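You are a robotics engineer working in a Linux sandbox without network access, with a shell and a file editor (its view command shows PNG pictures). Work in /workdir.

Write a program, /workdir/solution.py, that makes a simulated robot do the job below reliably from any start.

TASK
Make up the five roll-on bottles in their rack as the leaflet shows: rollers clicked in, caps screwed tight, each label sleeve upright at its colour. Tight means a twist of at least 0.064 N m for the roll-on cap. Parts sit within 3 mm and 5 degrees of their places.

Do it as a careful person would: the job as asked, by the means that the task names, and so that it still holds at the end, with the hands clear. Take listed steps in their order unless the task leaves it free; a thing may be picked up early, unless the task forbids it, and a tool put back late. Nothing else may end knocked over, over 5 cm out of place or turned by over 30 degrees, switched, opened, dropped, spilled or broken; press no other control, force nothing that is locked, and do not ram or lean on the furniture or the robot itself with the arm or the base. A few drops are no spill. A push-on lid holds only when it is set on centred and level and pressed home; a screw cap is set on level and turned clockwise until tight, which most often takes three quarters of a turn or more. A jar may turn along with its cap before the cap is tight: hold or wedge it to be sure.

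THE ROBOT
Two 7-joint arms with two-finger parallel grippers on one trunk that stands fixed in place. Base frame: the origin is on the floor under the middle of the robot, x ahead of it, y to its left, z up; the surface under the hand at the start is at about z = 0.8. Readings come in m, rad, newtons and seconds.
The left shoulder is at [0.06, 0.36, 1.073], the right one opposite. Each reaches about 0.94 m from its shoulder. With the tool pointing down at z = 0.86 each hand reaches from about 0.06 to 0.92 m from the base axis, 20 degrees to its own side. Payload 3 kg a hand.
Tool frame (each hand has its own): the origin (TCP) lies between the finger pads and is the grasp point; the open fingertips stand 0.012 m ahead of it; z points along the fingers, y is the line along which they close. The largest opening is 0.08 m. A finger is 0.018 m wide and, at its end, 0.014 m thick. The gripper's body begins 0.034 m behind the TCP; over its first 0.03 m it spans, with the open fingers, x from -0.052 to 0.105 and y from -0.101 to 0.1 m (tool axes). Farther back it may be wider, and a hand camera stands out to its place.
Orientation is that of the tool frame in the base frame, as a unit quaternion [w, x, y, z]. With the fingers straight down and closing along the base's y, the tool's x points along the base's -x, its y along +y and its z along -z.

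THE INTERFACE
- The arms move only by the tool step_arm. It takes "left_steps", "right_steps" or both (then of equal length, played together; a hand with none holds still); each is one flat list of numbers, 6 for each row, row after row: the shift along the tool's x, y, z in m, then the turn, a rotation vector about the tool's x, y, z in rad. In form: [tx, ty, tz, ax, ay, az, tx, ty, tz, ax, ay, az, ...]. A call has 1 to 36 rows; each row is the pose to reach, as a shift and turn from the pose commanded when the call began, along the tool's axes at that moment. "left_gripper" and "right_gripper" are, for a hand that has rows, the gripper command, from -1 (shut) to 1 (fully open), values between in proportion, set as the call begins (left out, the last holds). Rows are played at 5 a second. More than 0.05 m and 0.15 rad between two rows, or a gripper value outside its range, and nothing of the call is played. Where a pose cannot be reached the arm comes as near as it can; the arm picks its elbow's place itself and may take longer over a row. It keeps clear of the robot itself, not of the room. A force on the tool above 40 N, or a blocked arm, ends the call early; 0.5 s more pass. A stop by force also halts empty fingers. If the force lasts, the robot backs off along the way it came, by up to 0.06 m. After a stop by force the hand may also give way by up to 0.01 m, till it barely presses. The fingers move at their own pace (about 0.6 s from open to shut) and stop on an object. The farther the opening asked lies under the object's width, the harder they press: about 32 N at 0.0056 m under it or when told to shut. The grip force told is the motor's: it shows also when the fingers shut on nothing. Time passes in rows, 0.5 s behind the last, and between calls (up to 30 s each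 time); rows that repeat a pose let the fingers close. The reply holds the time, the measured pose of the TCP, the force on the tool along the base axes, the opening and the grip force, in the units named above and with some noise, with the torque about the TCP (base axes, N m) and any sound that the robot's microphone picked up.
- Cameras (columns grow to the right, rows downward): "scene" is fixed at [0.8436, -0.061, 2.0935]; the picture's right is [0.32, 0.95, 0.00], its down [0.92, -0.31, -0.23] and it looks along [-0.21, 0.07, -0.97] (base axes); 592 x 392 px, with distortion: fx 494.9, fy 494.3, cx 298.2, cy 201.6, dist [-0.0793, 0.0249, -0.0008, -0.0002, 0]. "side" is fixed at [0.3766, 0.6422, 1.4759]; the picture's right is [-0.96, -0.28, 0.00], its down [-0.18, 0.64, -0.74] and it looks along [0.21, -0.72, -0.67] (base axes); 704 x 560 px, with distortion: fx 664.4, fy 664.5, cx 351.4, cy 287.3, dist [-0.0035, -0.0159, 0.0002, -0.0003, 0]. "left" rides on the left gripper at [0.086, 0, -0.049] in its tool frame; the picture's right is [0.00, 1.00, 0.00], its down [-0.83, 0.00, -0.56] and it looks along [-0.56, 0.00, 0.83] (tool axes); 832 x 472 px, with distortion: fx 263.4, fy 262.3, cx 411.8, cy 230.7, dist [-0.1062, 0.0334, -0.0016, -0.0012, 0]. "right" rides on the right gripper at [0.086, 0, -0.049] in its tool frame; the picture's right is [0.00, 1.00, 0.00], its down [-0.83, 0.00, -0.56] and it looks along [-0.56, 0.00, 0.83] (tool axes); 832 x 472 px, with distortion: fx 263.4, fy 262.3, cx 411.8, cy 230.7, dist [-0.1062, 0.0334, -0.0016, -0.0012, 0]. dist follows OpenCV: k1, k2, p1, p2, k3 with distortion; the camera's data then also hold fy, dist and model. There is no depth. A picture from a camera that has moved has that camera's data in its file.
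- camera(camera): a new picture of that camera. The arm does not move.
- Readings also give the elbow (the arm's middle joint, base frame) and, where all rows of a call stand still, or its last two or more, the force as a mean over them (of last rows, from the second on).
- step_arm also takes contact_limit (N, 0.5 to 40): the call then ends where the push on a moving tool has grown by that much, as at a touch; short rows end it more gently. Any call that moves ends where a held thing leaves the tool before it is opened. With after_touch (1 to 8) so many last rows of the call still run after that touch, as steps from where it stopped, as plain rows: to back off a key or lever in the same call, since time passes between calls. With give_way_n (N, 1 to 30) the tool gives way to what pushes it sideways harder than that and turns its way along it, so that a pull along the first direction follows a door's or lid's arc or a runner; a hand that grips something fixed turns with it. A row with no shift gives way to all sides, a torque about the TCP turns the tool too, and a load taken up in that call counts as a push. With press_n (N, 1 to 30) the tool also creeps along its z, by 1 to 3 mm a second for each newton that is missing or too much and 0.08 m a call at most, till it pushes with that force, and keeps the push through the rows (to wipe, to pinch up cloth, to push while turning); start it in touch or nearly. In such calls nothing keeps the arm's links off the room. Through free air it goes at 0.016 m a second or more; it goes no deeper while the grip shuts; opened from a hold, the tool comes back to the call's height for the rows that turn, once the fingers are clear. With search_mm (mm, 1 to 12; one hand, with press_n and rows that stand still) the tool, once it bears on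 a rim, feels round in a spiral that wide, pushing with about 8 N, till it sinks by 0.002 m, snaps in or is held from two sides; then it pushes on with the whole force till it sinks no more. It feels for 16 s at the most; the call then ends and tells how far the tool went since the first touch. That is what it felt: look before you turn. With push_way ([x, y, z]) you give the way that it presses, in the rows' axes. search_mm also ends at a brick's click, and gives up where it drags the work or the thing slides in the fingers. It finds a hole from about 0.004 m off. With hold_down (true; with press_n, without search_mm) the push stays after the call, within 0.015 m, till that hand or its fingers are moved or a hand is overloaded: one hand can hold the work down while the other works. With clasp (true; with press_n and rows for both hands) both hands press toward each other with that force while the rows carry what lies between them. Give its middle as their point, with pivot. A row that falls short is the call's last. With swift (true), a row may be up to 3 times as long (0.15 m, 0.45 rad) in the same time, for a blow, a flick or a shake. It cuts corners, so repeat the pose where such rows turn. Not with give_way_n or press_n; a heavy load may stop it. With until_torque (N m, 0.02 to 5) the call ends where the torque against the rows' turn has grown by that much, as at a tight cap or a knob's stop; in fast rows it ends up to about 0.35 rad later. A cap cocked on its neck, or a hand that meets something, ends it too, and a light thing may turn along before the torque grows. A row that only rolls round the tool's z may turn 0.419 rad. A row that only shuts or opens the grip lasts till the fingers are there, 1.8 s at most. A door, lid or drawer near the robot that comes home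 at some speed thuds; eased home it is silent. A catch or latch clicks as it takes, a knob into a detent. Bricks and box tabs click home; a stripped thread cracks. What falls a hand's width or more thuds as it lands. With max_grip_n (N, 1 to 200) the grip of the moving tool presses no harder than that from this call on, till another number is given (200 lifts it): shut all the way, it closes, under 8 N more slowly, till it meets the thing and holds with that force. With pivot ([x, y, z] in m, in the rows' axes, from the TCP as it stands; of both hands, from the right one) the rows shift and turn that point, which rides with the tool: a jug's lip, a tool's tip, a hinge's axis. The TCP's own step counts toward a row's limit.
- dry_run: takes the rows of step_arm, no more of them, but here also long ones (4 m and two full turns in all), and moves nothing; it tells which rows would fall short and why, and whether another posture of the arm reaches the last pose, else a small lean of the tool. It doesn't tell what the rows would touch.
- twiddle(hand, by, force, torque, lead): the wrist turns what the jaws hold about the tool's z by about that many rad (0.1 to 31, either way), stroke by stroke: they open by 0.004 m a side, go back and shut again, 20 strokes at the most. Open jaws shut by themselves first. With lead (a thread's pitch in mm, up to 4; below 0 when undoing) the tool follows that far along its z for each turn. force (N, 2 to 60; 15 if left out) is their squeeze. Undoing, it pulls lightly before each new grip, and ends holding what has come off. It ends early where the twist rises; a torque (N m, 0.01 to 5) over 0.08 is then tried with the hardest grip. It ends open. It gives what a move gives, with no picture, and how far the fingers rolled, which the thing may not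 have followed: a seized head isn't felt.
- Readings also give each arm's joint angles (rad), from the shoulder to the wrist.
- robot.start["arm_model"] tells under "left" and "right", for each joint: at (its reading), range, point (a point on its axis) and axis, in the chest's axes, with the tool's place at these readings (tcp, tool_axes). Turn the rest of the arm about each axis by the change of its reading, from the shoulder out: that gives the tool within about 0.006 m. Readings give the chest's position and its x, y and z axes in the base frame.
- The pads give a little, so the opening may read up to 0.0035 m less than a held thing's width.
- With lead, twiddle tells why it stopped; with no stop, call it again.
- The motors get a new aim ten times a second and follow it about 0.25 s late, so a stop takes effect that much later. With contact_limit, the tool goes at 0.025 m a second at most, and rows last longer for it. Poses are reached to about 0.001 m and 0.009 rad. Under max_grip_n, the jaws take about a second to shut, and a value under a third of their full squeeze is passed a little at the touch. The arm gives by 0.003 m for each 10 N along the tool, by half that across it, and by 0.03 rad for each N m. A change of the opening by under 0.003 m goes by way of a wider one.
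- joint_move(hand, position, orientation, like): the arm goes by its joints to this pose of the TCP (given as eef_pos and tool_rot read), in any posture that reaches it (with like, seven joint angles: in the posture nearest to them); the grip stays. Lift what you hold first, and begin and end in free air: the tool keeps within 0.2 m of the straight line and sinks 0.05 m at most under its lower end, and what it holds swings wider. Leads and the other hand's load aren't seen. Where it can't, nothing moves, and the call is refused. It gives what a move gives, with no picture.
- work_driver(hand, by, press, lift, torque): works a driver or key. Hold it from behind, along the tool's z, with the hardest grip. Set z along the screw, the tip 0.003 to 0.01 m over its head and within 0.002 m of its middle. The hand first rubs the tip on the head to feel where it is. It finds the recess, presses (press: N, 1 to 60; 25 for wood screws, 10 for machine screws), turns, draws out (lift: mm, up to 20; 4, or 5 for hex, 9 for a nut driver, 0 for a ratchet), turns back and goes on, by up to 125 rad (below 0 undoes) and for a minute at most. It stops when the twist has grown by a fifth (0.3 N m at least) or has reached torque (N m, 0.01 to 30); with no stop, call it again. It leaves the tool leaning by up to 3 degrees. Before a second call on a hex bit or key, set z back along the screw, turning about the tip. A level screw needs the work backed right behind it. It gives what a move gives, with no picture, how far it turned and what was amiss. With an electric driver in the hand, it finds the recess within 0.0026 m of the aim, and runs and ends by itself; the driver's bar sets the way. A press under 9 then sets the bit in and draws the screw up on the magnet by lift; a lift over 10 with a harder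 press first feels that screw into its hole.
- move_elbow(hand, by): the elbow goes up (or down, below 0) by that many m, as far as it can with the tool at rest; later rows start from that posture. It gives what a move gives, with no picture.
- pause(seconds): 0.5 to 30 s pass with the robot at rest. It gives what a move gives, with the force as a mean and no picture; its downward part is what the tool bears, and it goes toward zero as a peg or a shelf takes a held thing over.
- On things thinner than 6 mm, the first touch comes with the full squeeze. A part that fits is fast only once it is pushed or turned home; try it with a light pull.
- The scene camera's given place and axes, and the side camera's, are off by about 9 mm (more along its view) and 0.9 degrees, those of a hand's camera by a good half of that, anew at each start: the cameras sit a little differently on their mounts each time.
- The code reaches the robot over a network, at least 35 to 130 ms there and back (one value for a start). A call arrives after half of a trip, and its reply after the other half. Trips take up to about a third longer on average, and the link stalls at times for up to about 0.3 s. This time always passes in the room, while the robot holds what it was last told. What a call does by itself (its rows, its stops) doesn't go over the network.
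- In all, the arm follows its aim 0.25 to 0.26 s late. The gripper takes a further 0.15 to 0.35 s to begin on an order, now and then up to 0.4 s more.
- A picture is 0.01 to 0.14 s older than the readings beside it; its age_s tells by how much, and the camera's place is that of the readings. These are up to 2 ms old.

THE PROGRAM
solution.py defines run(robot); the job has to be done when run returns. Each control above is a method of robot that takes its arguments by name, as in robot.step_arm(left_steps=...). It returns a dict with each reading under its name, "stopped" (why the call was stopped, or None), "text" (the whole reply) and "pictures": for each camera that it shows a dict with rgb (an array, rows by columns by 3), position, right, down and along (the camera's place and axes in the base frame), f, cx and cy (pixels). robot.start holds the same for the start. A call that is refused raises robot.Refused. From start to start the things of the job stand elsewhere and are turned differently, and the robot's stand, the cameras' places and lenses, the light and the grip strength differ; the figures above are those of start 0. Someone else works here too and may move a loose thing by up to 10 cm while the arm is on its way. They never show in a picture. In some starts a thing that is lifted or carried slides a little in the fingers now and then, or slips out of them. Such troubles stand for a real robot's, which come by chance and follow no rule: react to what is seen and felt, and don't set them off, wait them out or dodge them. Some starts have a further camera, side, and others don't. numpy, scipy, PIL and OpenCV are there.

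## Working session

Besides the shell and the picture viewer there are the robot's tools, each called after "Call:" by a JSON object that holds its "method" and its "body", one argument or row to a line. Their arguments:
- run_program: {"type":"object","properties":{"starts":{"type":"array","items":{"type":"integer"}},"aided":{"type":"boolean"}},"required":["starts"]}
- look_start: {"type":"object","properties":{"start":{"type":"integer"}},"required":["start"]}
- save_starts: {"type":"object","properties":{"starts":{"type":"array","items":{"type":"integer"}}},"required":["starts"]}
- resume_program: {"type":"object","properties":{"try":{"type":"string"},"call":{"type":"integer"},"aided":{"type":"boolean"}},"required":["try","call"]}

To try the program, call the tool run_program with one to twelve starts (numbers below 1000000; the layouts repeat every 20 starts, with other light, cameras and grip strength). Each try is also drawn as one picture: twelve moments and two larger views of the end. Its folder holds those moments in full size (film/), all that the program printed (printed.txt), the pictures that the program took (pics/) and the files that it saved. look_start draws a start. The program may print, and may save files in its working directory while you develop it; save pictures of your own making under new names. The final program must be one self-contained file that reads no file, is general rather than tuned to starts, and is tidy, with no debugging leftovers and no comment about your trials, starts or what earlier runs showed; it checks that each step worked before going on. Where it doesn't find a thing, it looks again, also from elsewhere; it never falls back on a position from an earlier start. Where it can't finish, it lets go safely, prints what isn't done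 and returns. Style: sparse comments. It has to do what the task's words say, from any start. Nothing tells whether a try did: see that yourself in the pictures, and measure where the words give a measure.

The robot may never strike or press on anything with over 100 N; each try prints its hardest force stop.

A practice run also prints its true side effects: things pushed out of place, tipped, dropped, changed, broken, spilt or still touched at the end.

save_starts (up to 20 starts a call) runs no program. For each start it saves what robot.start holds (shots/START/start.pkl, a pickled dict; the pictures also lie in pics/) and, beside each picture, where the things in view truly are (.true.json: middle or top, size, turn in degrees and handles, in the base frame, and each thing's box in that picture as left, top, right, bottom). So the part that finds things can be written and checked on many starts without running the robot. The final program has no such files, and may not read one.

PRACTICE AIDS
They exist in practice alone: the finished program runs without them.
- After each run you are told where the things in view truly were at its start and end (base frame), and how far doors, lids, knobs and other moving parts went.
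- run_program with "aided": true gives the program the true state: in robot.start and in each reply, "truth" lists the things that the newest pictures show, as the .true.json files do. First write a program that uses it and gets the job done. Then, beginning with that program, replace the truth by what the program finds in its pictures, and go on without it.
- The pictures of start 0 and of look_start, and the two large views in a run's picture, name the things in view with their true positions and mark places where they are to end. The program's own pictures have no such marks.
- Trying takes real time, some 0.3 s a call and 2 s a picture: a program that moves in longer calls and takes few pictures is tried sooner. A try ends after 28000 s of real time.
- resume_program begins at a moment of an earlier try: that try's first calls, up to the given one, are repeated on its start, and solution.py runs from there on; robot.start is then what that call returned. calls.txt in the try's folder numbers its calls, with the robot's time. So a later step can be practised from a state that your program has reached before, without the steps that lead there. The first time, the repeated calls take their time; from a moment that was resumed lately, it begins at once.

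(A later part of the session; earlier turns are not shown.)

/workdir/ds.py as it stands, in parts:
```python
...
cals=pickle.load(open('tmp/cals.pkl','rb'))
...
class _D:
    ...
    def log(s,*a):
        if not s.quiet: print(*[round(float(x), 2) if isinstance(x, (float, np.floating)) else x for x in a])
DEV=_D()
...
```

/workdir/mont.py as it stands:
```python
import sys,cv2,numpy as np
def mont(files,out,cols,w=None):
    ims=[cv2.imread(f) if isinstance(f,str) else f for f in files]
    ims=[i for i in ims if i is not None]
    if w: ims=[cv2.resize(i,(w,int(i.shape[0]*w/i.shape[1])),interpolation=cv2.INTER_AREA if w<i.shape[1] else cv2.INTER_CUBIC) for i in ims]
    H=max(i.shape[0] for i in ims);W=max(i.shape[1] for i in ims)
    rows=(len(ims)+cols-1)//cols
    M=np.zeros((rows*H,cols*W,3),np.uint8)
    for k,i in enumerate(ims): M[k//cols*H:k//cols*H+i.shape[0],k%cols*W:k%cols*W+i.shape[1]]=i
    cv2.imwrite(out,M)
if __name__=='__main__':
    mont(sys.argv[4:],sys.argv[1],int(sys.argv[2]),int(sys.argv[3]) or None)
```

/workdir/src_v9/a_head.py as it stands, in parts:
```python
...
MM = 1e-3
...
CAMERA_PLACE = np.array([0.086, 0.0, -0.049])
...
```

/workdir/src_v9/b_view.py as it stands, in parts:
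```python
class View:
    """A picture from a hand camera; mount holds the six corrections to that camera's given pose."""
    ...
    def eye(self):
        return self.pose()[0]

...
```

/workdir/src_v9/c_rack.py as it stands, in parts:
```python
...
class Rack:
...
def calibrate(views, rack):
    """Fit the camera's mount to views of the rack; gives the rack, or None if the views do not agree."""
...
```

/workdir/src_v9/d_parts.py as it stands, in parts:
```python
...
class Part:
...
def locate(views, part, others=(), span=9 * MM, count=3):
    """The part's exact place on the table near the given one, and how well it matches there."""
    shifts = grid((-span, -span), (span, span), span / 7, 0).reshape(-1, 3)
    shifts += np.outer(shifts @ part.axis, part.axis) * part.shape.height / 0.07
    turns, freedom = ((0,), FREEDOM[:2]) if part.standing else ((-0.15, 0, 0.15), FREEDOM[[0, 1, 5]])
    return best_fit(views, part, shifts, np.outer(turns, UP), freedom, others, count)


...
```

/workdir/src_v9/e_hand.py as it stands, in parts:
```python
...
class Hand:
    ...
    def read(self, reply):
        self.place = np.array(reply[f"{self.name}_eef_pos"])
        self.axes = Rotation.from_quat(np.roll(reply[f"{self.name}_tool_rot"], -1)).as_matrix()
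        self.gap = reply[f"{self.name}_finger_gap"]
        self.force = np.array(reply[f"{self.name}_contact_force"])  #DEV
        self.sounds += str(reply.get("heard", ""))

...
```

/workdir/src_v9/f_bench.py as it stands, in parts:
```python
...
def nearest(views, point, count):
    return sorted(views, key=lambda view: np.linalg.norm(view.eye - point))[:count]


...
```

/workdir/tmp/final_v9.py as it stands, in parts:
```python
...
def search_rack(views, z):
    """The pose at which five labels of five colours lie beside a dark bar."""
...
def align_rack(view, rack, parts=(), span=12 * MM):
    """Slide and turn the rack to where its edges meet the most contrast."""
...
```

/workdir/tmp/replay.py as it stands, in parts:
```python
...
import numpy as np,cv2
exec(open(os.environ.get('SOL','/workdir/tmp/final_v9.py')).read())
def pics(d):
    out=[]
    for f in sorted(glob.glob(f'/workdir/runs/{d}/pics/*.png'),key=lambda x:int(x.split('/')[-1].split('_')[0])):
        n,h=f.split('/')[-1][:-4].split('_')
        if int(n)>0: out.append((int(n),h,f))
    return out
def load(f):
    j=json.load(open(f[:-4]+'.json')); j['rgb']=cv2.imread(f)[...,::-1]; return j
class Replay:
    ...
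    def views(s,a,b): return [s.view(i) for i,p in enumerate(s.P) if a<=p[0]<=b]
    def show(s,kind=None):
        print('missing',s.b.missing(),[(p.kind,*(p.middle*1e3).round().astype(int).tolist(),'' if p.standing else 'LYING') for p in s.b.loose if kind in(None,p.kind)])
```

```bash
cd /workdir && sed -n 190,372p solution.py
```

```text
    def relative(channel):
        small = cv2.resize(channel, None, fx=1 / 8, fy=1 / 8, interpolation=cv2.INTER_AREA)
        around = cv2.medianBlur((small * 255).astype(np.uint8), 15)
        return channel * 255 / (cv2.resize(around, channel.shape[::-1]) + 1.0)

    if name in HUES:
        middle, width, vivid = HUES[name]
        like = ramp(abs((hue - middle + 180) % 360 - 180), 1.4 * width, 0.8 * width) * \
            ramp(saturation - 0.15 * (value > 0.97), vivid - 0.12, vivid)
    elif name == "roller":
        like = np.maximum(ramp(relative(saturation), 0.8, 0.55), ramp(saturation, 0.35, 0.25)) * ramp(value, 0.2, 0.35)
    elif name == "bottle":
        like = np.maximum(ramp(value, 0.7, 0.5), ramp(relative(value), 0.85, 0.65))
        like *= ramp(saturation, 0.55, 0.72) * ramp(abs(hue - 13), 20, 13)
    elif name == "cap":
        like = np.maximum(ramp(value, 0.45, 0.3), ramp(relative(value), 0.7, 0.5))
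        like *= np.maximum(ramp(saturation, 0.9, 0.75), ramp(value, 0.14, 0.08))
    elif name == "grey":
        like = ramp(value, 0.65, 0.5) * np.maximum(ramp(saturation, 0.55, 0.4), ramp(value, 0.14, 0.08))
    else:
        like = ramp(value, 0.6, 0.4)
    return like.astype(np.float32)


def rack_contours():
    """Edge points of the holes and labels on the rack's top, their normals toward the brighter side, their hole."""
    rows = []
    for hole in HOLES:
        x = (hole - 2) * HOLE_PITCH
        for angle in np.arange(20) * np.pi / 10:
            c, s = np.cos(angle), np.sin(angle)
            rows.append([x + HOLE_RADIUS * c, HOLE_ROW + HOLE_RADIUS * s, 0, c, s, 0, hole])
        for side in (-1, 1):
            for t in np.linspace(-0.88, 0.88, 12):
                rows.append([x + t * LABEL_HALF[0], LABEL_ROW + side * LABEL_HALF[1], 0.35 * MM, 0, -side, 0, -1])
            for t in (-0.8, -0.65, -0.5, 0.5, 0.65, 0.8):
                rows.append([x + side * LABEL_HALF[0], LABEL_ROW + t * LABEL_HALF[1], 0.35 * MM, -side, 0, 0, -1])
    rows = np.array(rows)
    return rows[:, :3], rows[:, 3:6], rows[:, 6]


RACK_POINTS, RACK_NORMALS, RACK_POINT_HOLE = rack_contours()
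LABEL_SPOTS = np.array([[[(hole - 2) * HOLE_PITCH + x * MM, LABEL_ROW + y * MM, 0]
                         for x in (-17, 0, 17) for y in (-5.5, 5.5)] for hole in HOLES])
BODY_SPOTS = np.array([[x * HOLE_PITCH / 2, y * MM, 0] for x in range(-5, 6) for y in (-4, 10, 24)])


@dataclass
class Rack:
    top: np.ndarray
    yaw: float

    def world(self, local):
        return self.top + np.asarray(local) @ spin(self.yaw).T

    def hole(self, index):
        return self.world([(index - 2) * HOLE_PITCH, HOLE_ROW, 0])

    def surface(self):
        return self.world(np.mgrid[-1:1:45j, -1:1:12j, :1].reshape(3, -1).T * [*RACK_HALF, 0])

    def rim(self):
        points = grid(-RACK_HALF, RACK_HALF, 2 * MM, 0)
        return self.world(np.vstack([points[0], points[-1], points[:, 0], points[:, -1]]))

    def body(self):
        return np.vstack([self.rim(), self.rim() - UP * RACK_HEIGHT])

    def flipped(self):
        return Rack(self.world([0, 2 * LABEL_ROW, 0]), wrap(self.yaw + np.pi))

    def distance(self, points):
        local = (np.asarray(points) - self.top) @ spin(self.yaw)
        return np.linalg.norm(np.maximum(abs(local[..., :2]) - RACK_HALF, 0), axis=-1)


def mean_likeness(views, name, points, parts=()):
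    """Likeness at the points, averaged over the last axis and over the views that show them."""
    total = weight = 0
    for view in views:
        seen = view.shows(points, parts)
        total = total + (view.sample(name, view.project(points)) * seen).sum(-1)
        weight = weight + seen.sum(-1)
    return total / (weight + 0.5)


def label_colours(views, rack):
    scores = np.array([mean_likeness(views, name, rack.world(LABEL_SPOTS)) for name in HUES]).T
    return [list(HUES)[k] for k in linear_sum_assignment(-scores)[1]]


def search_rack(views, z):
    """The pose at which five labels of five colours lie beside a dark bar."""
    spots = grid((0.3, -0.7), (1.0, 0.7), 3 * MM, z).reshape(-1, 1, 3)
    marks = np.max([mean_likeness(views, name, spots) for name in ("purple", "blue")], 0)
    seeds = spots[np.argsort(-marks)[:min(400, (marks > 0.25).sum())], 0]
    best, found = 0.2, None
    for yaw in np.radians(np.arange(0, 360, 3)) if len(seeds) else ():
        labels = LABEL_SPOTS @ spin(yaw).T
        tops = (seeds[:, None] - labels.mean(1)).reshape(-1, 3)
        dark = mean_likeness(views, "dark", tops[:, None] + BODY_SPOTS @ spin(yaw).T)
        tops, dark = tops[dark > 0.5], dark[dark > 0.5]
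        if len(tops):
            colours = [mean_likeness(views, name, tops[:, None, None] + labels).max(1) for name in HUES]
            score = dark * np.mean(colours, 0)
            if score.max() > best:
                best, found = score.max(), Rack(tops[score.argmax()], yaw)
    if found is None:
        return None
    return max(found, found.flipped(), key=lambda rack: sum(align_rack(view, rack)[1] for view in views))


def rack_edges(view, rack, reach, parts):
    points, normals = rack.world(RACK_POINTS), RACK_NORMALS @ spin(rack.yaw).T
    pixels, across = view.across(points, np.cross(normals, UP), normals)
    found, good = view.edges(pixels, across, reach, brighter=True)
    seen = view.shows(points, parts)
    return found, across, good & seen, seen.sum()


def align_rack(view, rack, parts=(), span=12 * MM):
    """Slide and turn the rack to where its edges meet the most contrast."""
    seen = view.shows(rack.world(RACK_POINTS), parts)
    shifts = grid((-span, -span), (span, span), 1.2 * MM, 0).reshape(-1, 1, 3)
    best, found = 0, rack
    for yaw in rack.yaw + np.radians(np.arange(-4, 4.1, 1)) if seen.any() else ():
        points, normals = Rack(rack.top, yaw).world(RACK_POINTS[seen]), RACK_NORMALS[seen] @ spin(yaw).T
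        across = view.across(points, np.cross(normals, UP), normals)[1]
        pixels = view.project(points + shifts)
        step = (view.sample("rgb", pixels + 1.5 * across) - view.sample("rgb", pixels - 1.5 * across)).mean(-1)
        score = np.clip(step, -15, 40).sum(1)
        if score.max() > best:
            best, found = score.max(), Rack(rack.top + shifts[score.argmax(), 0], yaw)
    return found, best


def fit_rack(view, rack, parts=()):
    """The rack's exact pose near the given one, or None if it is not there."""
    rack = align_rack(view, rack, parts)[0]
    for reach in (3, 2, 1.5):
        found, across, good, seen = rack_edges(view, rack, reach, parts)
        if good.sum() < 25:
            return None

        def errors(x):
            moved = Rack(rack.top + at(x, 0) * MM, rack.yaw + x[2] / 100)
            return np.r_[((view.project(moved.world(RACK_POINTS)) - found) * across).sum(1)[good] + x[3], x[3]]

        fit = least_squares(errors, np.zeros(4), loss="cauchy", f_scale=0.3)
        rack = Rack(rack.top + at(fit.x, 0) * MM, rack.yaw + fit.x[2] / 100)
    return rack if (abs(fit.fun) < 0.6).sum() > 0.55 * seen else None


def calibrate(views, rack):
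    """Fit the camera's mount to views of the rack; gives the rack, or None if the views do not agree."""
    racks = [align_rack(view, rack, span=18 * MM)[0] for view in views]
    z, x = rack.top[2], np.r_[views[0].mount, rack.top[:2], rack.yaw, 0, 0]
    for reach in (5, 4, 3, 2, 1.5):
        edges = [rack_edges(view, guess, reach, ()) for view, guess in zip(views, racks)]

        def errors(x):
            points = Rack(at(x[6:], z), x[8]).world(RACK_POINTS)
            swell = np.where(RACK_POINT_HOLE < 0, x[9], x[10])
            return [(((view.project(points, x[:6]) - found) * across).sum(1) + swell)[good]
                    for view, (found, across, good, _) in zip(views, edges)]

        x = least_squares(lambda x: np.concatenate(errors(x) + [x[:6] * 30, x[9:]]), x, loss="cauchy",
                          f_scale=reach / 5, x_scale=np.r_[np.full(9, MM), 1, 1]).x
        views[0].mount[:] = x[:6]
        racks = [Rack(at(x[6:], z), x[8])] * len(views)
    agree = [(abs(error) < 0.6).sum() / max(edge[3], 60) for error, edge in zip(errors(x), edges)]
    return racks[0] if min(agree) > 0.55 else None


class Shape:
    """A solid of revolution: outline and rims as (radius, height) in mm, grip height, usual share of visible edges."""

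    def __init__(self, outline, rims, grip, agreement):
        self.outline, self.rims = np.array(outline) * MM, np.array(rims) * MM
        self.radius, self.height = self.outline.max(0)
        self.grip, self.agreement = grip * MM, agreement
        flank = []
        for low, high in zip(self.outline, self.outline[1:]):
```

```bash
cd /workdir && cat ds.py | head -60; echo -----; cat dev.py | head -120; ls runs/038_start155
```

```text
import glob,pickle,time
exec(''.join(open(f).read() for f in sorted(glob.glob('src/[a-g]_*.py'))))
from mont import mont
np.set_printoptions(suppress=True,precision=2,linewidth=170)
cals=pickle.load(open('tmp/cals.pkl','rb'))
def kind_of(n): return 'bottle' if n.endswith('bottle') else 'roller' if 'insert' in n else 'cap' if 'cap' in n else n.split()[0] if 'sleeve' in n else None
def load(s):
    f=f'runs/013_start{s}/log.pkl';L=pickle.load(open(f,'rb'));V={}
    for h in ('left','right'):
        off,m,top,yaw=cals[f,h]; V[h]=[View(l[1],off,m,.08) for l in L if l[0]==h]
    T={tuple(t['centre']):kind_of(t['name']) for l in L for t in l[3] if kind_of(t['name'])}
    return V,Rack(top,yaw),[(k,at(c,.8)) for c,k in T.items()]
STARTS=(101,103,106,108,112,115,116,118)
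def start0(run):
    L=pickle.load(open(glob.glob(f'runs/{run}*/log.pkl')[0],'rb'))
    try: off,m=pickle.load(open('tmp/cal_s0.pkl','rb'))
    except FileNotFoundError:
        S=[l for l in pickle.load(open(glob.glob('runs/005*/log.pkl')[0],'rb')) if l[0]=='left'];m=np.zeros(6)
        off=np.mean([l[2][0]+l[2][1]@CAMERA_PLACE-l[1]['position'] for l in S],0)
        print(calibrate([View(l[1],off,m,.08) for l in S],Rack(np.array([.71,.001,.828]),np.radians(-95))));pickle.dump((off,m),open('tmp/cal_s0.pkl','wb'))
    return [(View(l[1],off,m,.08),l[2]) for l in L]
def overlay(v,p,size=360,text='',half=None):
    pts=v.project(p.contour(v.eye)[0]);c=v.project(p.middle);h=half or max(abs(pts-c).max()*1.2,10);z=size/2/h
    A=np.array([[-z,0,size/2+c[0]*z],[0,-z,size/2+c[1]*z]])
    im=cv2.warpAffine(v.rgb[...,::-1],A,(size,size),flags=cv2.INTER_CUBIC);im=(255*(im/255)**.7).astype(np.uint8)
    for q in pts@A[:,:2].T+A[:,2]: cv2.circle(im,tuple((q*16).astype(int)),22,(0,255,0),-1,cv2.LINE_AA,4)
    cv2.putText(im,text,(3,15),0,.5,(255,255,0),1);return im
class _D:
    quiet=False
    def log(s,*a):
        if not s.quiet: print(*[round(float(x), 2) if isinstance(x, (float, np.floating)) else x for x in a])
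DEV=_D()
def runlog(run):
    d=glob.glob(f'runs/{run}')[0];f=open(d+'/log.pkl','rb');P=[];S=[]
    files=[x for x in sorted(glob.glob(d+'/pics/*.png'),key=lambda x:int(x.split('/')[-1].split('_')[0])) if '/000_' not in x and '_scene' not in x]
    while True:
        try: r=pickle.load(f)
        except EOFError: break
        if r[0]=='pic':
            _,n,h,pic,off,m,gap,pl,ax,load=r
            if len(P)>=len(files): continue
            v=View({**pic,'rgb':cv2.imread(files[len(P)])[...,::-1]},off,m,gap);v.n=n;v.hand=h;v.place=pl;v.axes=ax;v.load=load and Part(**load)
            v.held=load and Part(v.load.kind,pl+ax@v.load.foot,ax@v.load.axis);P.append(v)
        else: S.append(r[1:])
    for v in P: v.mount=[u for u in P if u.hand==v.hand][-1].mount
    return P,S
def bench_of(s):
    b=Bench.__new__(Bench);b.rack=Rack(**s['rack']);b.leaflet=Leaflet(**s['leaflet']);b.loose=[Part(**p) for p in s['loose']]
    for k in('table','colours','placed','finished','clutter','ground'): setattr(b,k,s.get(k,s.get('done')))
    b.bumps=[];b.strayed=set();b.backdrop=[];b.hideouts=[];b.deferred=set();b.prints=s.get('prints',{});return b
def _inset(b,spots):
    hull=cv2.convexHull(np.vstack([b.ground,b.rack.surface()])[:,:2].astype(np.float32))
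    return np.array([cv2.pointPolygonTest(hull,tuple(s[:2]),True) for s in spots])
Bench.inset=_inset
def up(v): return cv2.rotate(v.rgb[...,::-1].copy(),cv2.ROTATE_180)

def events(run,word):
    import re
    for l in open(glob.glob(f'runs/{run}')[0]+'/out.txt'):
        w=l.split()
-----


class Dev:
    def begin(s, robot):
        import time
        np.set_printoptions(suppress=True, precision=2, linewidth=200)
        s.f = open('out.txt', 'w'); s.n = 0; s.p = 0; s.g = open('log.pkl', 'wb'); s.truth = robot.start.get('truth') or []; s.cpu = time.process_time
    def log(s, *a):
        print(f'#{s.n} p{s.p-1}', *[round(float(x), 2) if isinstance(x, (float, np.floating)) else x for x in a], file=s.f, flush=True)
    def dump(s, *a):
        import pickle
        pickle.dump(a, s.g); s.g.flush()
    def picture(s, hand, pic):
        s.n += 1; s.p += 1
        s.dump('pic', s.n, hand.name, {**pic, 'rgb': None}, np.mean(hand.offsets, 0), hand.mount.copy(), hand.gap, hand.place, hand.axes, hand.load and vars(hand.load))
    def checkpoint(s, job):
        b = job.bench
        s.dump('state', s.n, dict(rack=vars(b.rack), table=b.table, colours=b.colours, leaflet=vars(b.leaflet), placed=b.placed, finished=b.finished, loose=[vars(p) for p in b.loose], clutter=b.clutter, ground=b.ground, prints=b.prints,
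               mounts=[h.mount for h in job.hands], offsets=[np.mean(h.offsets, 0) for h in job.hands], active=job.hands.index(job.active)))
    def call(s, hand, d, o):
        s.n += 1; P = hand.pose; T = d.get('truth') or []
        near = lambda t: np.hypot(*(np.array(t['centre']) - P.place)[:2]) < .02 and 'rack' not in t['name']
        tr = ['%s%s y%d t%d' % (t['name'][-4:], np.round((t['centre'] - P.place) * 1e3).astype(int), t['yaw'], t['tilt']) for t in T if near(t)]
        tr += ['MOVED %s%s y%d t%d' % (t['name'], t['centre'], t['yaw'], t['tilt']) for t in T if not near(t) and not any(u['name'] == t['name'] and np.linalg.norm(np.subtract(u['centre'], t['centre'])) < .0025 for u in s.truth)]
        s.truth = s.truth + [t for t in T if t not in s.truth and not near(t)] + [t for t in T if near(t) and hand.load is None and t not in s.truth]
        ex = [l[:230].replace("the force on the tool changed by as much as was asked; the commanded pose now lies on the row's line, as far along as the tool got", 'CONTACT') for l in d['text'].split('\n') if not l.startswith(('time', 'left_', 'right_', 'chest', 'left joints', 'right joints'))]
        print(f'   {s.n} t{d["time"]:.0f}', hand.name[0], np.round(P.place * 1e3, 1), '%.2f %.2f' % (P.yaw, P.lean), 'F', hand.force, 'T', d[hand.name + '_torque'][2], 'g%.1f' % (hand.gap * 1e3),
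              *[f'{k[:5]}={v}' for k, v in o.items() if not k.startswith(hand.name)], *ex, *tr, file=s.f, flush=True)


DEV = Dev()


def restore(robot, state):
    job = Job(robot); b = job.bench = Bench.__new__(Bench)
    b.rack = Rack(**state['rack']); b.leaflet = Leaflet(**state['leaflet']); b.loose = [Part(**p) for p in state['loose']]; b.bumps = []; b.strayed = set(); b.backdrop = []; b.hideouts = []; b.deferred = set(); b.prints = state.get('prints', {})
    for k in ('table', 'colours', 'clutter', 'ground'): setattr(b, k, state[k])
    b.placed = state.get('placed', state.get('done')); b.finished = state.get('finished', {(s, h) for h in range(5) for s in b.placed[h]})
    for h, m, o in zip(job.hands, state['mounts'], state['offsets']): h.mount = m; h.offsets = [o] * 20
    job.active = job.hands[state['active']]
    return job
calls.txt
film
film.png
log.pkl
out.txt
pics
printed.txt
solution.py
```

```bash
cd /workdir && cat > tmp/q.py <<'E'
import glob,pickle,numpy as np
np.set_printoptions(suppress=True,precision=2,linewidth=190)
CP=np.array([0.086,0,-.049])
allD=[]
for d in sorted(glob.glob('runs/03[78]_*')):
    f=open(d+'/log.pkl','rb');R=[]
    while True:
        try: r=pickle.load(f)
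        except EOFError: break
        if r[0]=='pic': R.append(r)
    out=[]
    for h in('left','right'):
        O=np.array([r[7]+r[8]@CP-r[3]['position'] for r in R if r[2]==h]);N=[r[1] for r in R if r[2]==h]
        D=np.linalg.norm(O-np.median(O,0),axis=1)*1e3;allD+=list(D)
        m=[r for r in R if r[2]==h][-1][5]
        out.append(f"{h[0]} off{(np.median(O,0)*1e3).round(1)} m{(m[:3]*1e3).round(1)} med{np.median(D):.2f} top{np.sort(D)[-3:].round(1)} first8 {D[:8].max():.1f}")
    print(d[-3:],R[0][3]['age_s'],*out)
print(np.percentile(allD,[50,90,95,99,99.9]),list(R[0][3]))
E
python - < tmp/q.py; grep -n "camera" runs/00[1-3]*/printed.txt | head -5
```

```text
140 0.041 l off[ 0.8  0.  -0.4] m[1.7 1.3 4.2] med0.29 top[0.6 0.6 0.9] first8 0.4 r off[ 0.3  0.4 -0. ] m[-4.1 -2.2 14.7] med0.32 top[0.7 0.8 0.9] first8 0.8
141 0.044 l off[-0.6 -0.4 -0.4] m[-1.2  3.4  0.6] med0.30 top[0.7 0.7 0.8] first8 0.5 r off[-0.2 -0.4 -0.1] m[ 2.2 -4.3 -0.8] med0.31 top[0.7 0.7 0.8] first8 0.8
142 0.045 l off[-0.9 -0.1 -0.5] m[ 0.8  0.6 12.5] med0.32 top[0.7 0.7 0.8] first8 0.5 r off[-0.4 -0.3 -0.1] m[ 2.5 -2.1  2.4] med0.34 top[0.7 0.8 0.9] first8 0.5
144 0.121 l off[ 0.5  0.5 -0.4] m[ 2.1 -4.3  0.2] med0.28 top[0.6 0.6 0.8] first8 0.6 r off[-0.   0.6 -0.1] m[-1.5 -0.6  4.9] med0.32 top[0.5 0.6 0.6] first8 0.4
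147 0.035 l off[ 0.5 -0.2 -0.3] m[ 3.6 -0.2  3.3] med0.32 top[0.5 0.6 0.6] first8 0.3 r off[ 0.4  0.2 -0. ] m[ 7.4 -1.8 -3.9] med0.32 top[0.6 0.6 0.7] first8 0.7
148 0.043 l off[-0.1 -0.6 -0.3] m[ 0.1 -1.  10.9] med0.33 top[0.6 0.7 0.8] first8 0.4 r off[ 0.2 -0.3 -0.1] m[-4.7 -2.  -3.5] med0.30 top[0.8 0.8 1.1] first8 0.5
153 0.11 l off[-0.4  0.6 -0.4] m[-0.8  2.7 -2.6] med0.31 top[0.6 0.7 0.9] first8 0.5 r off[-0.5  0.2 -0. ] m[-0.4  2.3  3.5] med0.30 top[0.6 0.7 1.2] first8 0.6
156 0.052 l off[ 0.4 -0.7 -0.4] m[ 1.8  3.  -0. ] med0.31 top[0.8 1.  1. ] first8 0.6 r off[ 0.5 -0.1 -0.1] m[ 1.6 -4.7 10.8] med0.35 top[0.6 0.6 0.8] first8 0.6
158 0.044 l off[ 0.3  0.6 -0.4] m[-1.6 -1.2 -4.3] med0.31 top[0.7 0.7 1.1] first8 0.6 r off[-0.1  0.5 -0.1] m[-3.   2.5 -2.7] med0.31 top[0.7 0.8 0.8] first8 0.6
159 0.031 l off[ 0.7  0.2 -0.4] m[ 2.3 -3.3 -8.4] med0.28 top[0.7 0.7 0.7] first8 0.7 r off[ 0.2  0.6 -0.1] m[-2.3  3.1  4.4] med0.29 top[0.6 0.6 0.7] first8 0.4
142 0.045 l off[-0.9 -0.  -0.4] m[ 1.   1.  12.7] med0.36 top[0.8 0.9 1. ] first8 0.6 r off[-0.5 -0.3 -0.1] m[ 2.5 -2.3  2.4] med0.34 top[0.7 0.7 0.8] first8 0.6
143 0.034 l off[-0.7 -0.1 -0.4] m[2.  1.5 0.5] med0.29 top[0.7 0.7 0.7] first8 0.4 r off[-0.4 -0.4 -0.1] m[-0.8  1.8 -1.6] med0.28 top[0.6 0.6 0.8] first8 0.5
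145 0.026 l off[-0.4 -0.6 -0.4] m[-1.3 -3.5 -3. ] med0.31 top[0.7 0.7 0.8] first8 0.6 r off[ 0.  -0.5 -0.1] m[-2.6 -3.6 -3.9] med0.32 top[0.7 0.7 0.8] first8 0.6
146 0.046 l off[ 0.4 -0.7 -0.4] m[ 2.4 -3.7 -5.3] med0.31 top[0.7 0.8 0.9] first8 0.8 r off[ 0.5 -0.1 -0.2] m[-0.6  2.2  1.1] med0.30 top[0.7 0.8 1.2] first8 0.5
147 0.039 l off[ 0.5 -0.2 -0.3] m[ 3.2 -0.4  3.4] med0.29 top[0.6 0.8 0.9] first8 0.5 r off[ 0.4  0.2 -0. ] m[ 7.3 -1.8 -3.7] med0.30 top[0.6 0.6 0.6] first8 0.4
149 0.041 l off[-0.5  0.3 -0.3] m[ 1.5 -3.5 15.2] med0.30 top[0.7 0.8 0.9] first8 0.6 r off[-0.5  0.  -0.1] m[-2.8  1.2  5.8] med0.30 top[0.6 0.6 0.7] first8 0.5
150 0.111 l off[-0.6  0.6 -0.5] m[-0.9 -0.2  9.3] med0.26 top[0.6 0.6 0.6] first8 0.3 r off[-0.6  0.1 -0.1] m[-2.   3.7  5.1] med0.25 top[0.5 0.5 0.7] first8 0.3
151 0.044 l off[-0.2  0.6 -0.3] m[-0.6  1.5  4.3] med0.26 top[0.6 0.6 0.6] first8 0.6 r off[-0.4  0.2 -0. ] m[-2.1  0.1 -9.2] med0.26 top[0.5 0.6 0.6] first8 0.4
152 0.032 l off[ 0.6  0.5 -0.4] m[-1.9 -3.4 -0.5] med0.29 top[0.6 0.8 0.8] first8 0.5 r off[-0.6  0.6  1. ] m[  0.7  -3.2 -13.1] med0.32 top[0.7 0.8 0.9] first8 0.9
154 0.052 l off[-0.2  0.6 -0.3] m[-3.6  3.  -3.5] med0.30 top[0.7 0.7 0.7] first8 0.7 r off[-0.4  0.3 -0.1] m[ 0.4  2.3 -4.2] med0.24 top[0.6 0.7 0.8] first8 0.7
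155 0.044 l off[-0.3 -0.6 -0.3] m[ 0.7  4.8 -4.7] med0.27 top[0.6 0.6 0.8] first8 0.5 r off[-2.5 -0.4  4.2] m[ -0.1   0.8 -14.1] med1.03 top[3.1 3.2 3.2] first8 3.0
157 0.048 l off[ 0.6  0.3 -0.4] m[-1.4  0.8  8.5] med0.27 top[0.5 0.6 0.7] first8 0.4 r off[ 0.2  0.5 -0.1] m[-4.7 -0.5  1.8] med0.26 top[0.5 0.7 1. ] first8 0.4
[0.3  0.53 0.63 1.25 3.1 ] ['position', 'right', 'down', 'along', 'f', 'cx', 'cy', 'fy', 'dist', 'model', 'age_s', 'rgb']
```

```bash
cd /workdir && cat > tmp/q.py <<'E'
import glob,pickle,numpy as np
from scipy.spatial.transform import Rotation
np.set_printoptions(suppress=True,precision=2,linewidth=190)
CP=np.array([0.086,0,-.049]);CA=np.array([[0, 1, 0], [-0.8269, 0, -0.5624], [-0.5624, 0, 0.8269]]).T
n=0;rot=[]
for f in sorted(glob.glob('shots/*/start.pkl'),key=lambda f:int(f.split('/')[1])):
    st=pickle.load(open(f,'rb'));n+=1
    for h in('left','right'):
        ax=Rotation.from_quat(np.roll(st[h+'_tool_rot'],-1)).as_matrix();p=st['pictures'][h]
        o=(np.array(st[h+'_eef_pos'])+ax@CP-p['position'])*1e3;A=np.array([p['right'],p['down'],p['along']])
        rot.append(np.linalg.norm(Rotation.from_matrix(A@ax@CA).as_rotvec()))
        if np.linalg.norm(o)>1.3: print(f,h,'camera axes',A@o)
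print(n,'starts; rot max',max(rot))
for d in ('runs/038_start155','runs/038_start152','runs/038_start149'):
    f=open(d+'/log.pkl','rb');R=[]
    while True:
        try: r=pickle.load(f)
        except EOFError: break
        if r[0]=='pic': R.append(r)
    for h in('left','right'):
        M=np.vstack([np.c_[np.eye(3),r[3]['along'],r[3]['right'],r[3]['down'],(r[7]+r[8]@CP-r[3]['position'])*1e3] for r in R if r[2]==h])
        for k in(3,4,6):
            x=np.linalg.lstsq(M[:,:k],M[:,6],rcond=None)[0];print(d[-3:],h,k,x,'rms %.3f'%(M[:,:k]@x-M[:,6]).std())
E
python - < tmp/q.py
```

```text
shots/235/start.pkl left camera axes [-0.3  -1.15 -4.17]
28 starts; rot max 0.0026652519634981597
155 left 3 [-0.32 -0.59 -0.33] rms 0.194
155 left 4 [-0.26 -0.6  -0.44 -0.14] rms 0.193
155 left 6 [-0.28 -0.72 -0.68 -0.33  0.14  0.14] rms 0.188
155 right 3 [-2.2  -0.23  4.24] rms 0.837
155 right 4 [ 0.07 -0.42 -0.09 -5.09] rms 0.226
155 right 6 [ 0.08 -0.42 -0.31 -5.28 -0.    0.12] rms 0.224
152 left 3 [ 0.62  0.46 -0.4 ] rms 0.197
152 left 4 [ 0.64  0.45 -0.43 -0.04] rms 0.197
152 left 6 [ 0.63  0.49 -0.51 -0.09 -0.04  0.06] rms 0.196
152 right 3 [-0.55  0.63  0.99] rms 0.215
152 right 4 [-0.    0.62  0.09 -1.08] rms 0.186
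152 right 6 [-0.01  0.56 -0.04 -1.18  0.06  0.08] rms 0.186
149 left 3 [-0.52  0.3  -0.29] rms 0.198
149 left 4 [-0.52  0.3  -0.3  -0.02] rms 0.198
149 left 6 [-0.52  0.33 -0.43 -0.12 -0.03  0.08] rms 0.198
149 right 3 [-0.47  0.   -0.08] rms 0.194
149 right 4 [-0.49  0.   -0.05  0.04] rms 0.194
149 right 6 [-0.51 -0.02 -0.2  -0.08  0.02  0.1 ] rms 0.193
```

```bash
cd /workdir && cp -r src src_v9_bak 2>/dev/null; grep -n "offsets" src/*.py dev.py; cat ed.py; cat build.py
cat > tmp/q.py <<'E'
exec(open('ds.py').read().replace("cals=pickle.load(open('tmp/cals.pkl','rb'))",""))
import sys
DEV.quiet=True
for d in sys.argv[1:]:
    f=open(f'runs/{d}/log.pkl','rb');R=[]
    while True:
        try: r=pickle.load(f)
        except EOFError: break
        if r[0]=='pic': R.append(r)
        else: S=r[2];break
    files=[x for x in sorted(glob.glob(f'runs/{d}/pics/*.png'),key=lambda x:int(x.split('/')[-1].split('_')[0])) if '/000_' not in x]
    r0=next(i for i,r in enumerate(R) if r[2]=='right')
    for mode in(3,4):
        out=[];views=[];tops=[]
        for h,i0 in(('left',r0-8),('right',r0)):
            rows=[];V=[];m=np.zeros(6)
            for i in range(i0,i0+8):
                r=R[i];rows.append(np.c_[np.eye(3),r[3]['along'],r[7]+r[8]@CAMERA_PLACE-r[3]['position']]);M=np.vstack(rows)
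                off=M[-3:,:mode]@np.linalg.lstsq(M[:,:mode],M[:,4],rcond=None)[0]
                V.append(View({**r[3],'rgb':cv2.imread(files[i])[...,::-1]},off,m,.08))
            rack=calibrate(V[3:]+V[2:3],Rack(**S['rack']));views+=V[:3]
            tops.append(rack.top*1e3 if rack else np.full(3,np.nan));out.append((m[:3]*1e3).round(1))
        L=[Part(**p) for p in S['loose']]
        ms=[locate(nearest(views,p.foot,4),p,[q for q in L if q is not p],3*MM,1)[1] for p in L]
        print(d,mode,*out,'rack diff',(tops[0]-tops[1])[:2].round(2),'match mean %.3f min %.2f'%(np.mean(ms),min(ms)),flush=True)
E
(python - 038_start155 038_start149 038_start142 038_start143 038_start145 038_start146 < tmp/q.py > tmp/o1.txt & python - 038_start152 038_start147 038_start150 038_start151 038_start154 038_start157 < tmp/q.py > tmp/o2.txt; wait); cat tmp/o1.txt tmp/o2.txt
```

```text
src/e_hand.py:55:        self.mount, self.offsets, self.load, self.sounds = np.zeros(6), [], None, ""
src/e_hand.py:177:        self.offsets.append(self.place + self.axes @ CAMERA_PLACE - picture["position"])
src/e_hand.py:179:        return View(picture, np.mean(self.offsets, 0), self.mount, self.gap)
dev.py:15:        s.dump('pic', s.n, hand.name, {**pic, 'rgb': None}, np.mean(hand.offsets, 0), hand.mount.copy(), hand.gap, hand.place, hand.axes, hand.load and vars(hand.load))
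dev.py:19:               mounts=[h.mount for h in job.hands], offsets=[np.mean(h.offsets, 0) for h in job.hands], active=job.hands.index(job.active)))
dev.py:39:    for h, m, o in zip(job.hands, state['mounts'], state['offsets']): h.mount = m; h.offsets = [o] * 20
def sub(f,*pairs):
    import glob
    f=glob.glob('/workdir/src/'+f+'_*')[0] if len(f)==1 else f
    s=open(f).read()
    for a,b in pairs:
        assert a in s,a
        s=s.replace(a,b)
    open(f,'w').write(s)

def cut(f,a,b,new):
    import glob
    f=glob.glob('/workdir/src/'+f+'_*')[0]
    s=open(f).read(); i=s.index(a); j=s.index(b,i) if b else len(s)
    open(f,'w').write(s[:i]+new+s[j:])
import sys,glob
s=''.join(open(f).read() for f in sorted(glob.glob('src/*.py')))
if 'final' in sys.argv: s=''.join(l for l in s.splitlines(True) if '#DEV' not in l)
else: s+=open('dev.py').read()
open('solution.py','w').write(s); compile(s,'s','exec'); print(len(s.splitlines()),'lines')
038_start155 3 [ 0.7  4.8 -4.7] [ -0.1   0.8 -14.1] rack diff [ 2.39 -0.04] match mean 0.844 min 0.66
038_start155 4 [ 0.6  4.9 -4.6] [ -0.1   3.6 -12.7] rack diff [ 0.1 -0.2] match mean 0.987 min 0.88
038_start149 3 [ 1.5 -3.5 15.2] [-2.8  1.2  5.8] rack diff [-0.43 -0.02] match mean 0.992 min 0.85
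038_start149 4 [ 1.6 -3.3 15.2] [-2.8  1.2  5.8] rack diff [-0.33  0.  ] match mean 0.988 min 0.86
038_start142 3 [ 1.   1.  12.7] [ 2.5 -2.3  2.4] rack diff [-0.12  0.03] match mean 1.064 min 0.90
038_start142 4 [ 1.   0.9 12.7] [ 2.5 -2.1  2.6] rack diff [-0.34 -0.01] match mean 1.060 min 0.94
038_start143 3 [2.  1.5 0.5] [-0.8  1.8 -1.6] rack diff [-0.2   0.18] match mean 0.897 min 0.68
038_start143 4 [1.9 1.5 0.5] [-0.8  1.8 -1.6] rack diff [-0.23  0.2 ] match mean 0.883 min 0.68
038_start145 3 [-1.3 -3.5 -3. ] [-2.6 -3.6 -3.9] rack diff [ 0.15 -0.1 ] match mean 1.017 min 0.88
038_start145 4 [-1.4 -3.4 -2.9] [-2.5 -3.5 -3.8] rack diff [ 0.19 -0.07] match mean 1.008 min 0.87
038_start146 3 [ 2.4 -3.7 -5.2] [-0.6  2.2  1.1] rack diff [ 0.13 -0.12] match mean 1.015 min 0.83
038_start146 4 [ 2.3 -3.9 -5.4] [-0.5  2.2  1.2] rack diff [-0.07 -0.08] match mean 1.017 min 0.82
038_start152 3 [-1.9 -3.4 -0.5] [  0.7  -3.2 -13.1] rack diff [ 0.52 -0.25] match mean 0.922 min 0.77
038_start152 4 [-2.  -3.4 -0.6] [  0.6  -2.4 -12.7] rack diff [-0.19 -0.24] match mean 0.937 min 0.78
038_start147 3 [ 3.2 -0.4  3.4] [ 7.3 -1.8 -3.7] rack diff [ 0.05 -0.14] match mean 1.014 min 0.87
038_start147 4 [ 3.1 -0.3  3.4] [ 7.3 -1.9 -3.8] rack diff [ 0.12 -0.1 ] match mean 1.010 min 0.87
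038_start150 3 [-0.9 -0.2  9.3] [-2.   3.7  5.1] rack diff [-0.4  -0.46] match mean 0.889 min 0.76
038_start150 4 [-0.9 -0.1  9.3] [-1.9  3.7  5.3] rack diff [-0.46 -0.38] match mean 0.888 min 0.76
038_start151 3 [-0.6  1.5  4.3] [-2.1  0.1 -9.2] rack diff [-0.03 -0.11] match mean 1.036 min 0.76
038_start151 4 [-0.5  1.5  4.3] [-2.2  0.2 -9.2] rack diff [-0.02 -0.2 ] match mean 1.027 min 0.78
038_start154 3 [-3.6  3.  -3.5] [ 0.4  2.3 -4.2] rack diff [-0.14 -0.02] match mean 0.954 min 0.73
038_start154 4 [-3.5  3.1 -3.5] [ 0.4  2.1 -4.3] rack diff [ 0.05 -0.06] match mean 0.962 min 0.73
038_start157 3 [-1.4  0.8  8.5] [-4.7 -0.5  1.8] rack diff [ 0.02 -0.21] match mean 0.935 min 0.76
038_start157 4 [-1.4  0.7  8.4] [-4.8 -0.6  1.7] rack diff [-0.02 -0.22] match mean 0.936 min 0.75
```

```bash
cd /workdir && python - <<'E'
exec(open('ed.py').read())
print(open('src/e_hand.py').read()[-700:])
E
cat > tmp/q.py <<'E'
exec(open('/workdir/tmp/replay.py').read())
P=pics('039_start220')
src=open('/workdir/tmp/final_v9.py').read();i=src.index('def calibrate');exec(src[i:src.index('class Shape')].replace("    return racks[0] if","    print(np.round(agree,2),(x[:3]*1e3).round(1),(x[6:8]*1e3).round(1),[(r.top*1e3).round() for r in [align_rack(view, rack, span=18 * MM)[0] for view in views]])\n    return racks[0] if"))
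for i0 in(0,8,16,24):
    m=np.zeros(6);V=[View(load(p[2]),np.zeros(3),m,.08) for p in P[i0:i0+8]]
    print([p[:2] for p in P[i0:i0+8]])
    rack=search_rack(V[:3],.828);print(rack)
    if rack: calibrate(V[3:]+V[2:3],rack)
print(' '.join(f"{p[0]}{p[1][0]}:{int(load(p[2])['position'][2]*1000)}" for p in pics('039_start227')[:75]))
E
time python - < tmp/q.py
```

```text
a part held like this to the goal."""
    slant, heading = np.arctan2(-load.axis[0], -load.axis[2]), np.arctan2(goal.axis[1], goal.axis[0])
    if goal.standing:
        lean = slant if goal.upright else wrap(slant + np.pi)
        ways = [(yaw, lean) for yaw in np.radians(np.arange(-180, 180, 6)) if abs(load.axis[1]) < 0.9]
    elif abs(load.axis[1]) > 0.9:
        ways = [(heading - load.axis[1] * np.pi / 2, lean) for lean in LOW_SLANTS]
    else:
        ways = [(heading, wrap(slant - np.pi / 2)), (heading + np.pi, wrap(slant + np.pi / 2))]
    poses = [Pose(goal.foot, yaw, lean) for yaw, lean in ways if abs(lean) < 1]
    return [pose.shifted(-pose.axes @ load.foot) for pose in poses]



[(3, 'left'), (6, 'left'), (8, 'left'), (15, 'left'), (17, 'left'), (20, 'left'), (22, 'left'), (25, 'left')]
Rack(top=array([ 0.70943211, -0.01264729,  0.828     ]), yaw=np.float64(-1.675516081914556))
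[0.18 0.05 0.07 0.09 0.04 0.98] [  4.4 -15.5   2.8] [681.4 -17. ] [array([691., -14., 828.]), array([719.,  -2., 828.]), array([727., -26., 828.]), array([695.,   4., 828.]), array([727., -31., 828.]), array([691., -17., 828.])]
[(28, 'left'), (30, 'left'), (32, 'left'), (39, 'left'), (41, 'left'), (44, 'left'), (46, 'left'), (49, 'left')]
Rack(top=array([ 0.67573762, -0.00896201,  0.828     ]), yaw=np.float64(4.6600291028248595))
[0.99 1.   0.96 0.95 1.   0.97] [ 1.2  1.6 14.6] [680.5   7.3] [array([681.,   8., 828.]), array([681.,   8., 828.]), array([681.,   8., 828.]), array([681.,   7., 828.]), array([681.,   8., 828.]), array([681.,   8., 828.])]
[(53, 'right'), (56, 'right'), (58, 'right'), (61, 'right'), (63, 'right'), (66, 'right'), (68, 'right'), (71, 'right')]
Rack(top=array([0.68020482, 0.0047639 , 0.828     ]), yaw=np.float64(4.6600291028248595))
[0.96 0.98 0.9  0.93 0.97 0.91] [ 1.6 -0.2  1.6] [681.1   7.6] [array([681.,   7., 828.]), array([681.,   7., 828.]), array([681.,   7., 828.]), array([681.,   7., 828.]), array([681.,   7., 828.]), array([681.,   7., 828.])]
[(74, 'right'), (76, 'right'), (78, 'right'), (80, 'right'), (84, 'left'), (86, 'left'), (88, 'left'), (91, 'left')]
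Rack(top=array([0.68320482, 0.0047639 , 0.828     ]), yaw=np.float64(4.6600291028248595))
[0.94 0.25 0.49 0.37 0.06 0.91] [-3.3 -8.7  0.4] [674.5   7.5] [array([675.,   7., 828.]), array([674.,   5., 828.]), array([674.,   7., 828.]), array([674.,  10., 828.]), array([670.,   4., 828.]), array([675.,   8., 828.])]
3l:1037 6l:1041 8l:1039 15l:978 17l:977 20l:1024 22l:977 25l:968 29r:1039 31r:1038 34r:1039 37r:976 39r:978 42r:1025 44r:976 47r:967 50r:1019 52r:1019 54r:1020 57r:1029 61l:1019 63l:1020 65l:1020 68l:1029 71l:949 74l:897 84l:944 96l:973 98l:972 101l:897 106l:943 112l:973 114l:972 118l:896 122l:943 133l:972 136l:974 141l:897 146l:943 152l:973 156l:1010 158l:1008 160l:1009 162l:1031 166r:1009 168r:1010 170r:1009 172r:1030 176r:1038 178r:1040 180r:1041 182r:1029 185l:1039 188l:1040 190l:1039 192l:1030 197r:972 201r:898 207r:944 215r:973 217r:973 221r:869 227r:963 235r:973 239l:972 242l:869 248l:963 262l:973 264l:973 267l:870 276l:965 290l:972 292l:973 296l:871 301l:965
real	0m30.118s
user	0m31.741s
sys	0m0.982s
```

```bash
cd /workdir && cat > tmp/q.py <<'E'
exec(open('/workdir/tmp/replay.py').read())
R=Replay('039_start227');R.show('bottle');b=R.b
ims=[]
for n in(6,8,158,160,188,197):
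    v=R.views(n,n)[0];im=cv2.rotate(v.rgb[...,::-1].copy(),cv2.ROTATE_180);im=(255*(im/255)**.8).astype(np.uint8);cv2.putText(im,str(n),(5,20),0,.7,(255,255,0),2);ims.append(im)
cv2.imwrite('/workdir/tmp/sheet.png',np.vstack([np.hstack(ims[k:k+2]) for k in (0,2,4)]))
E
time python - < tmp/q.py
```

```text
missing ['bottle'] [('bottle', 671, 273, 834, ''), ('bottle', 744, 234, 834, ''), ('bottle', 596, 321, 834, ''), ('bottle', 597, 262, 834, '')]
real	0m24.157s
user	0m24.936s
sys	0m0.726s
```

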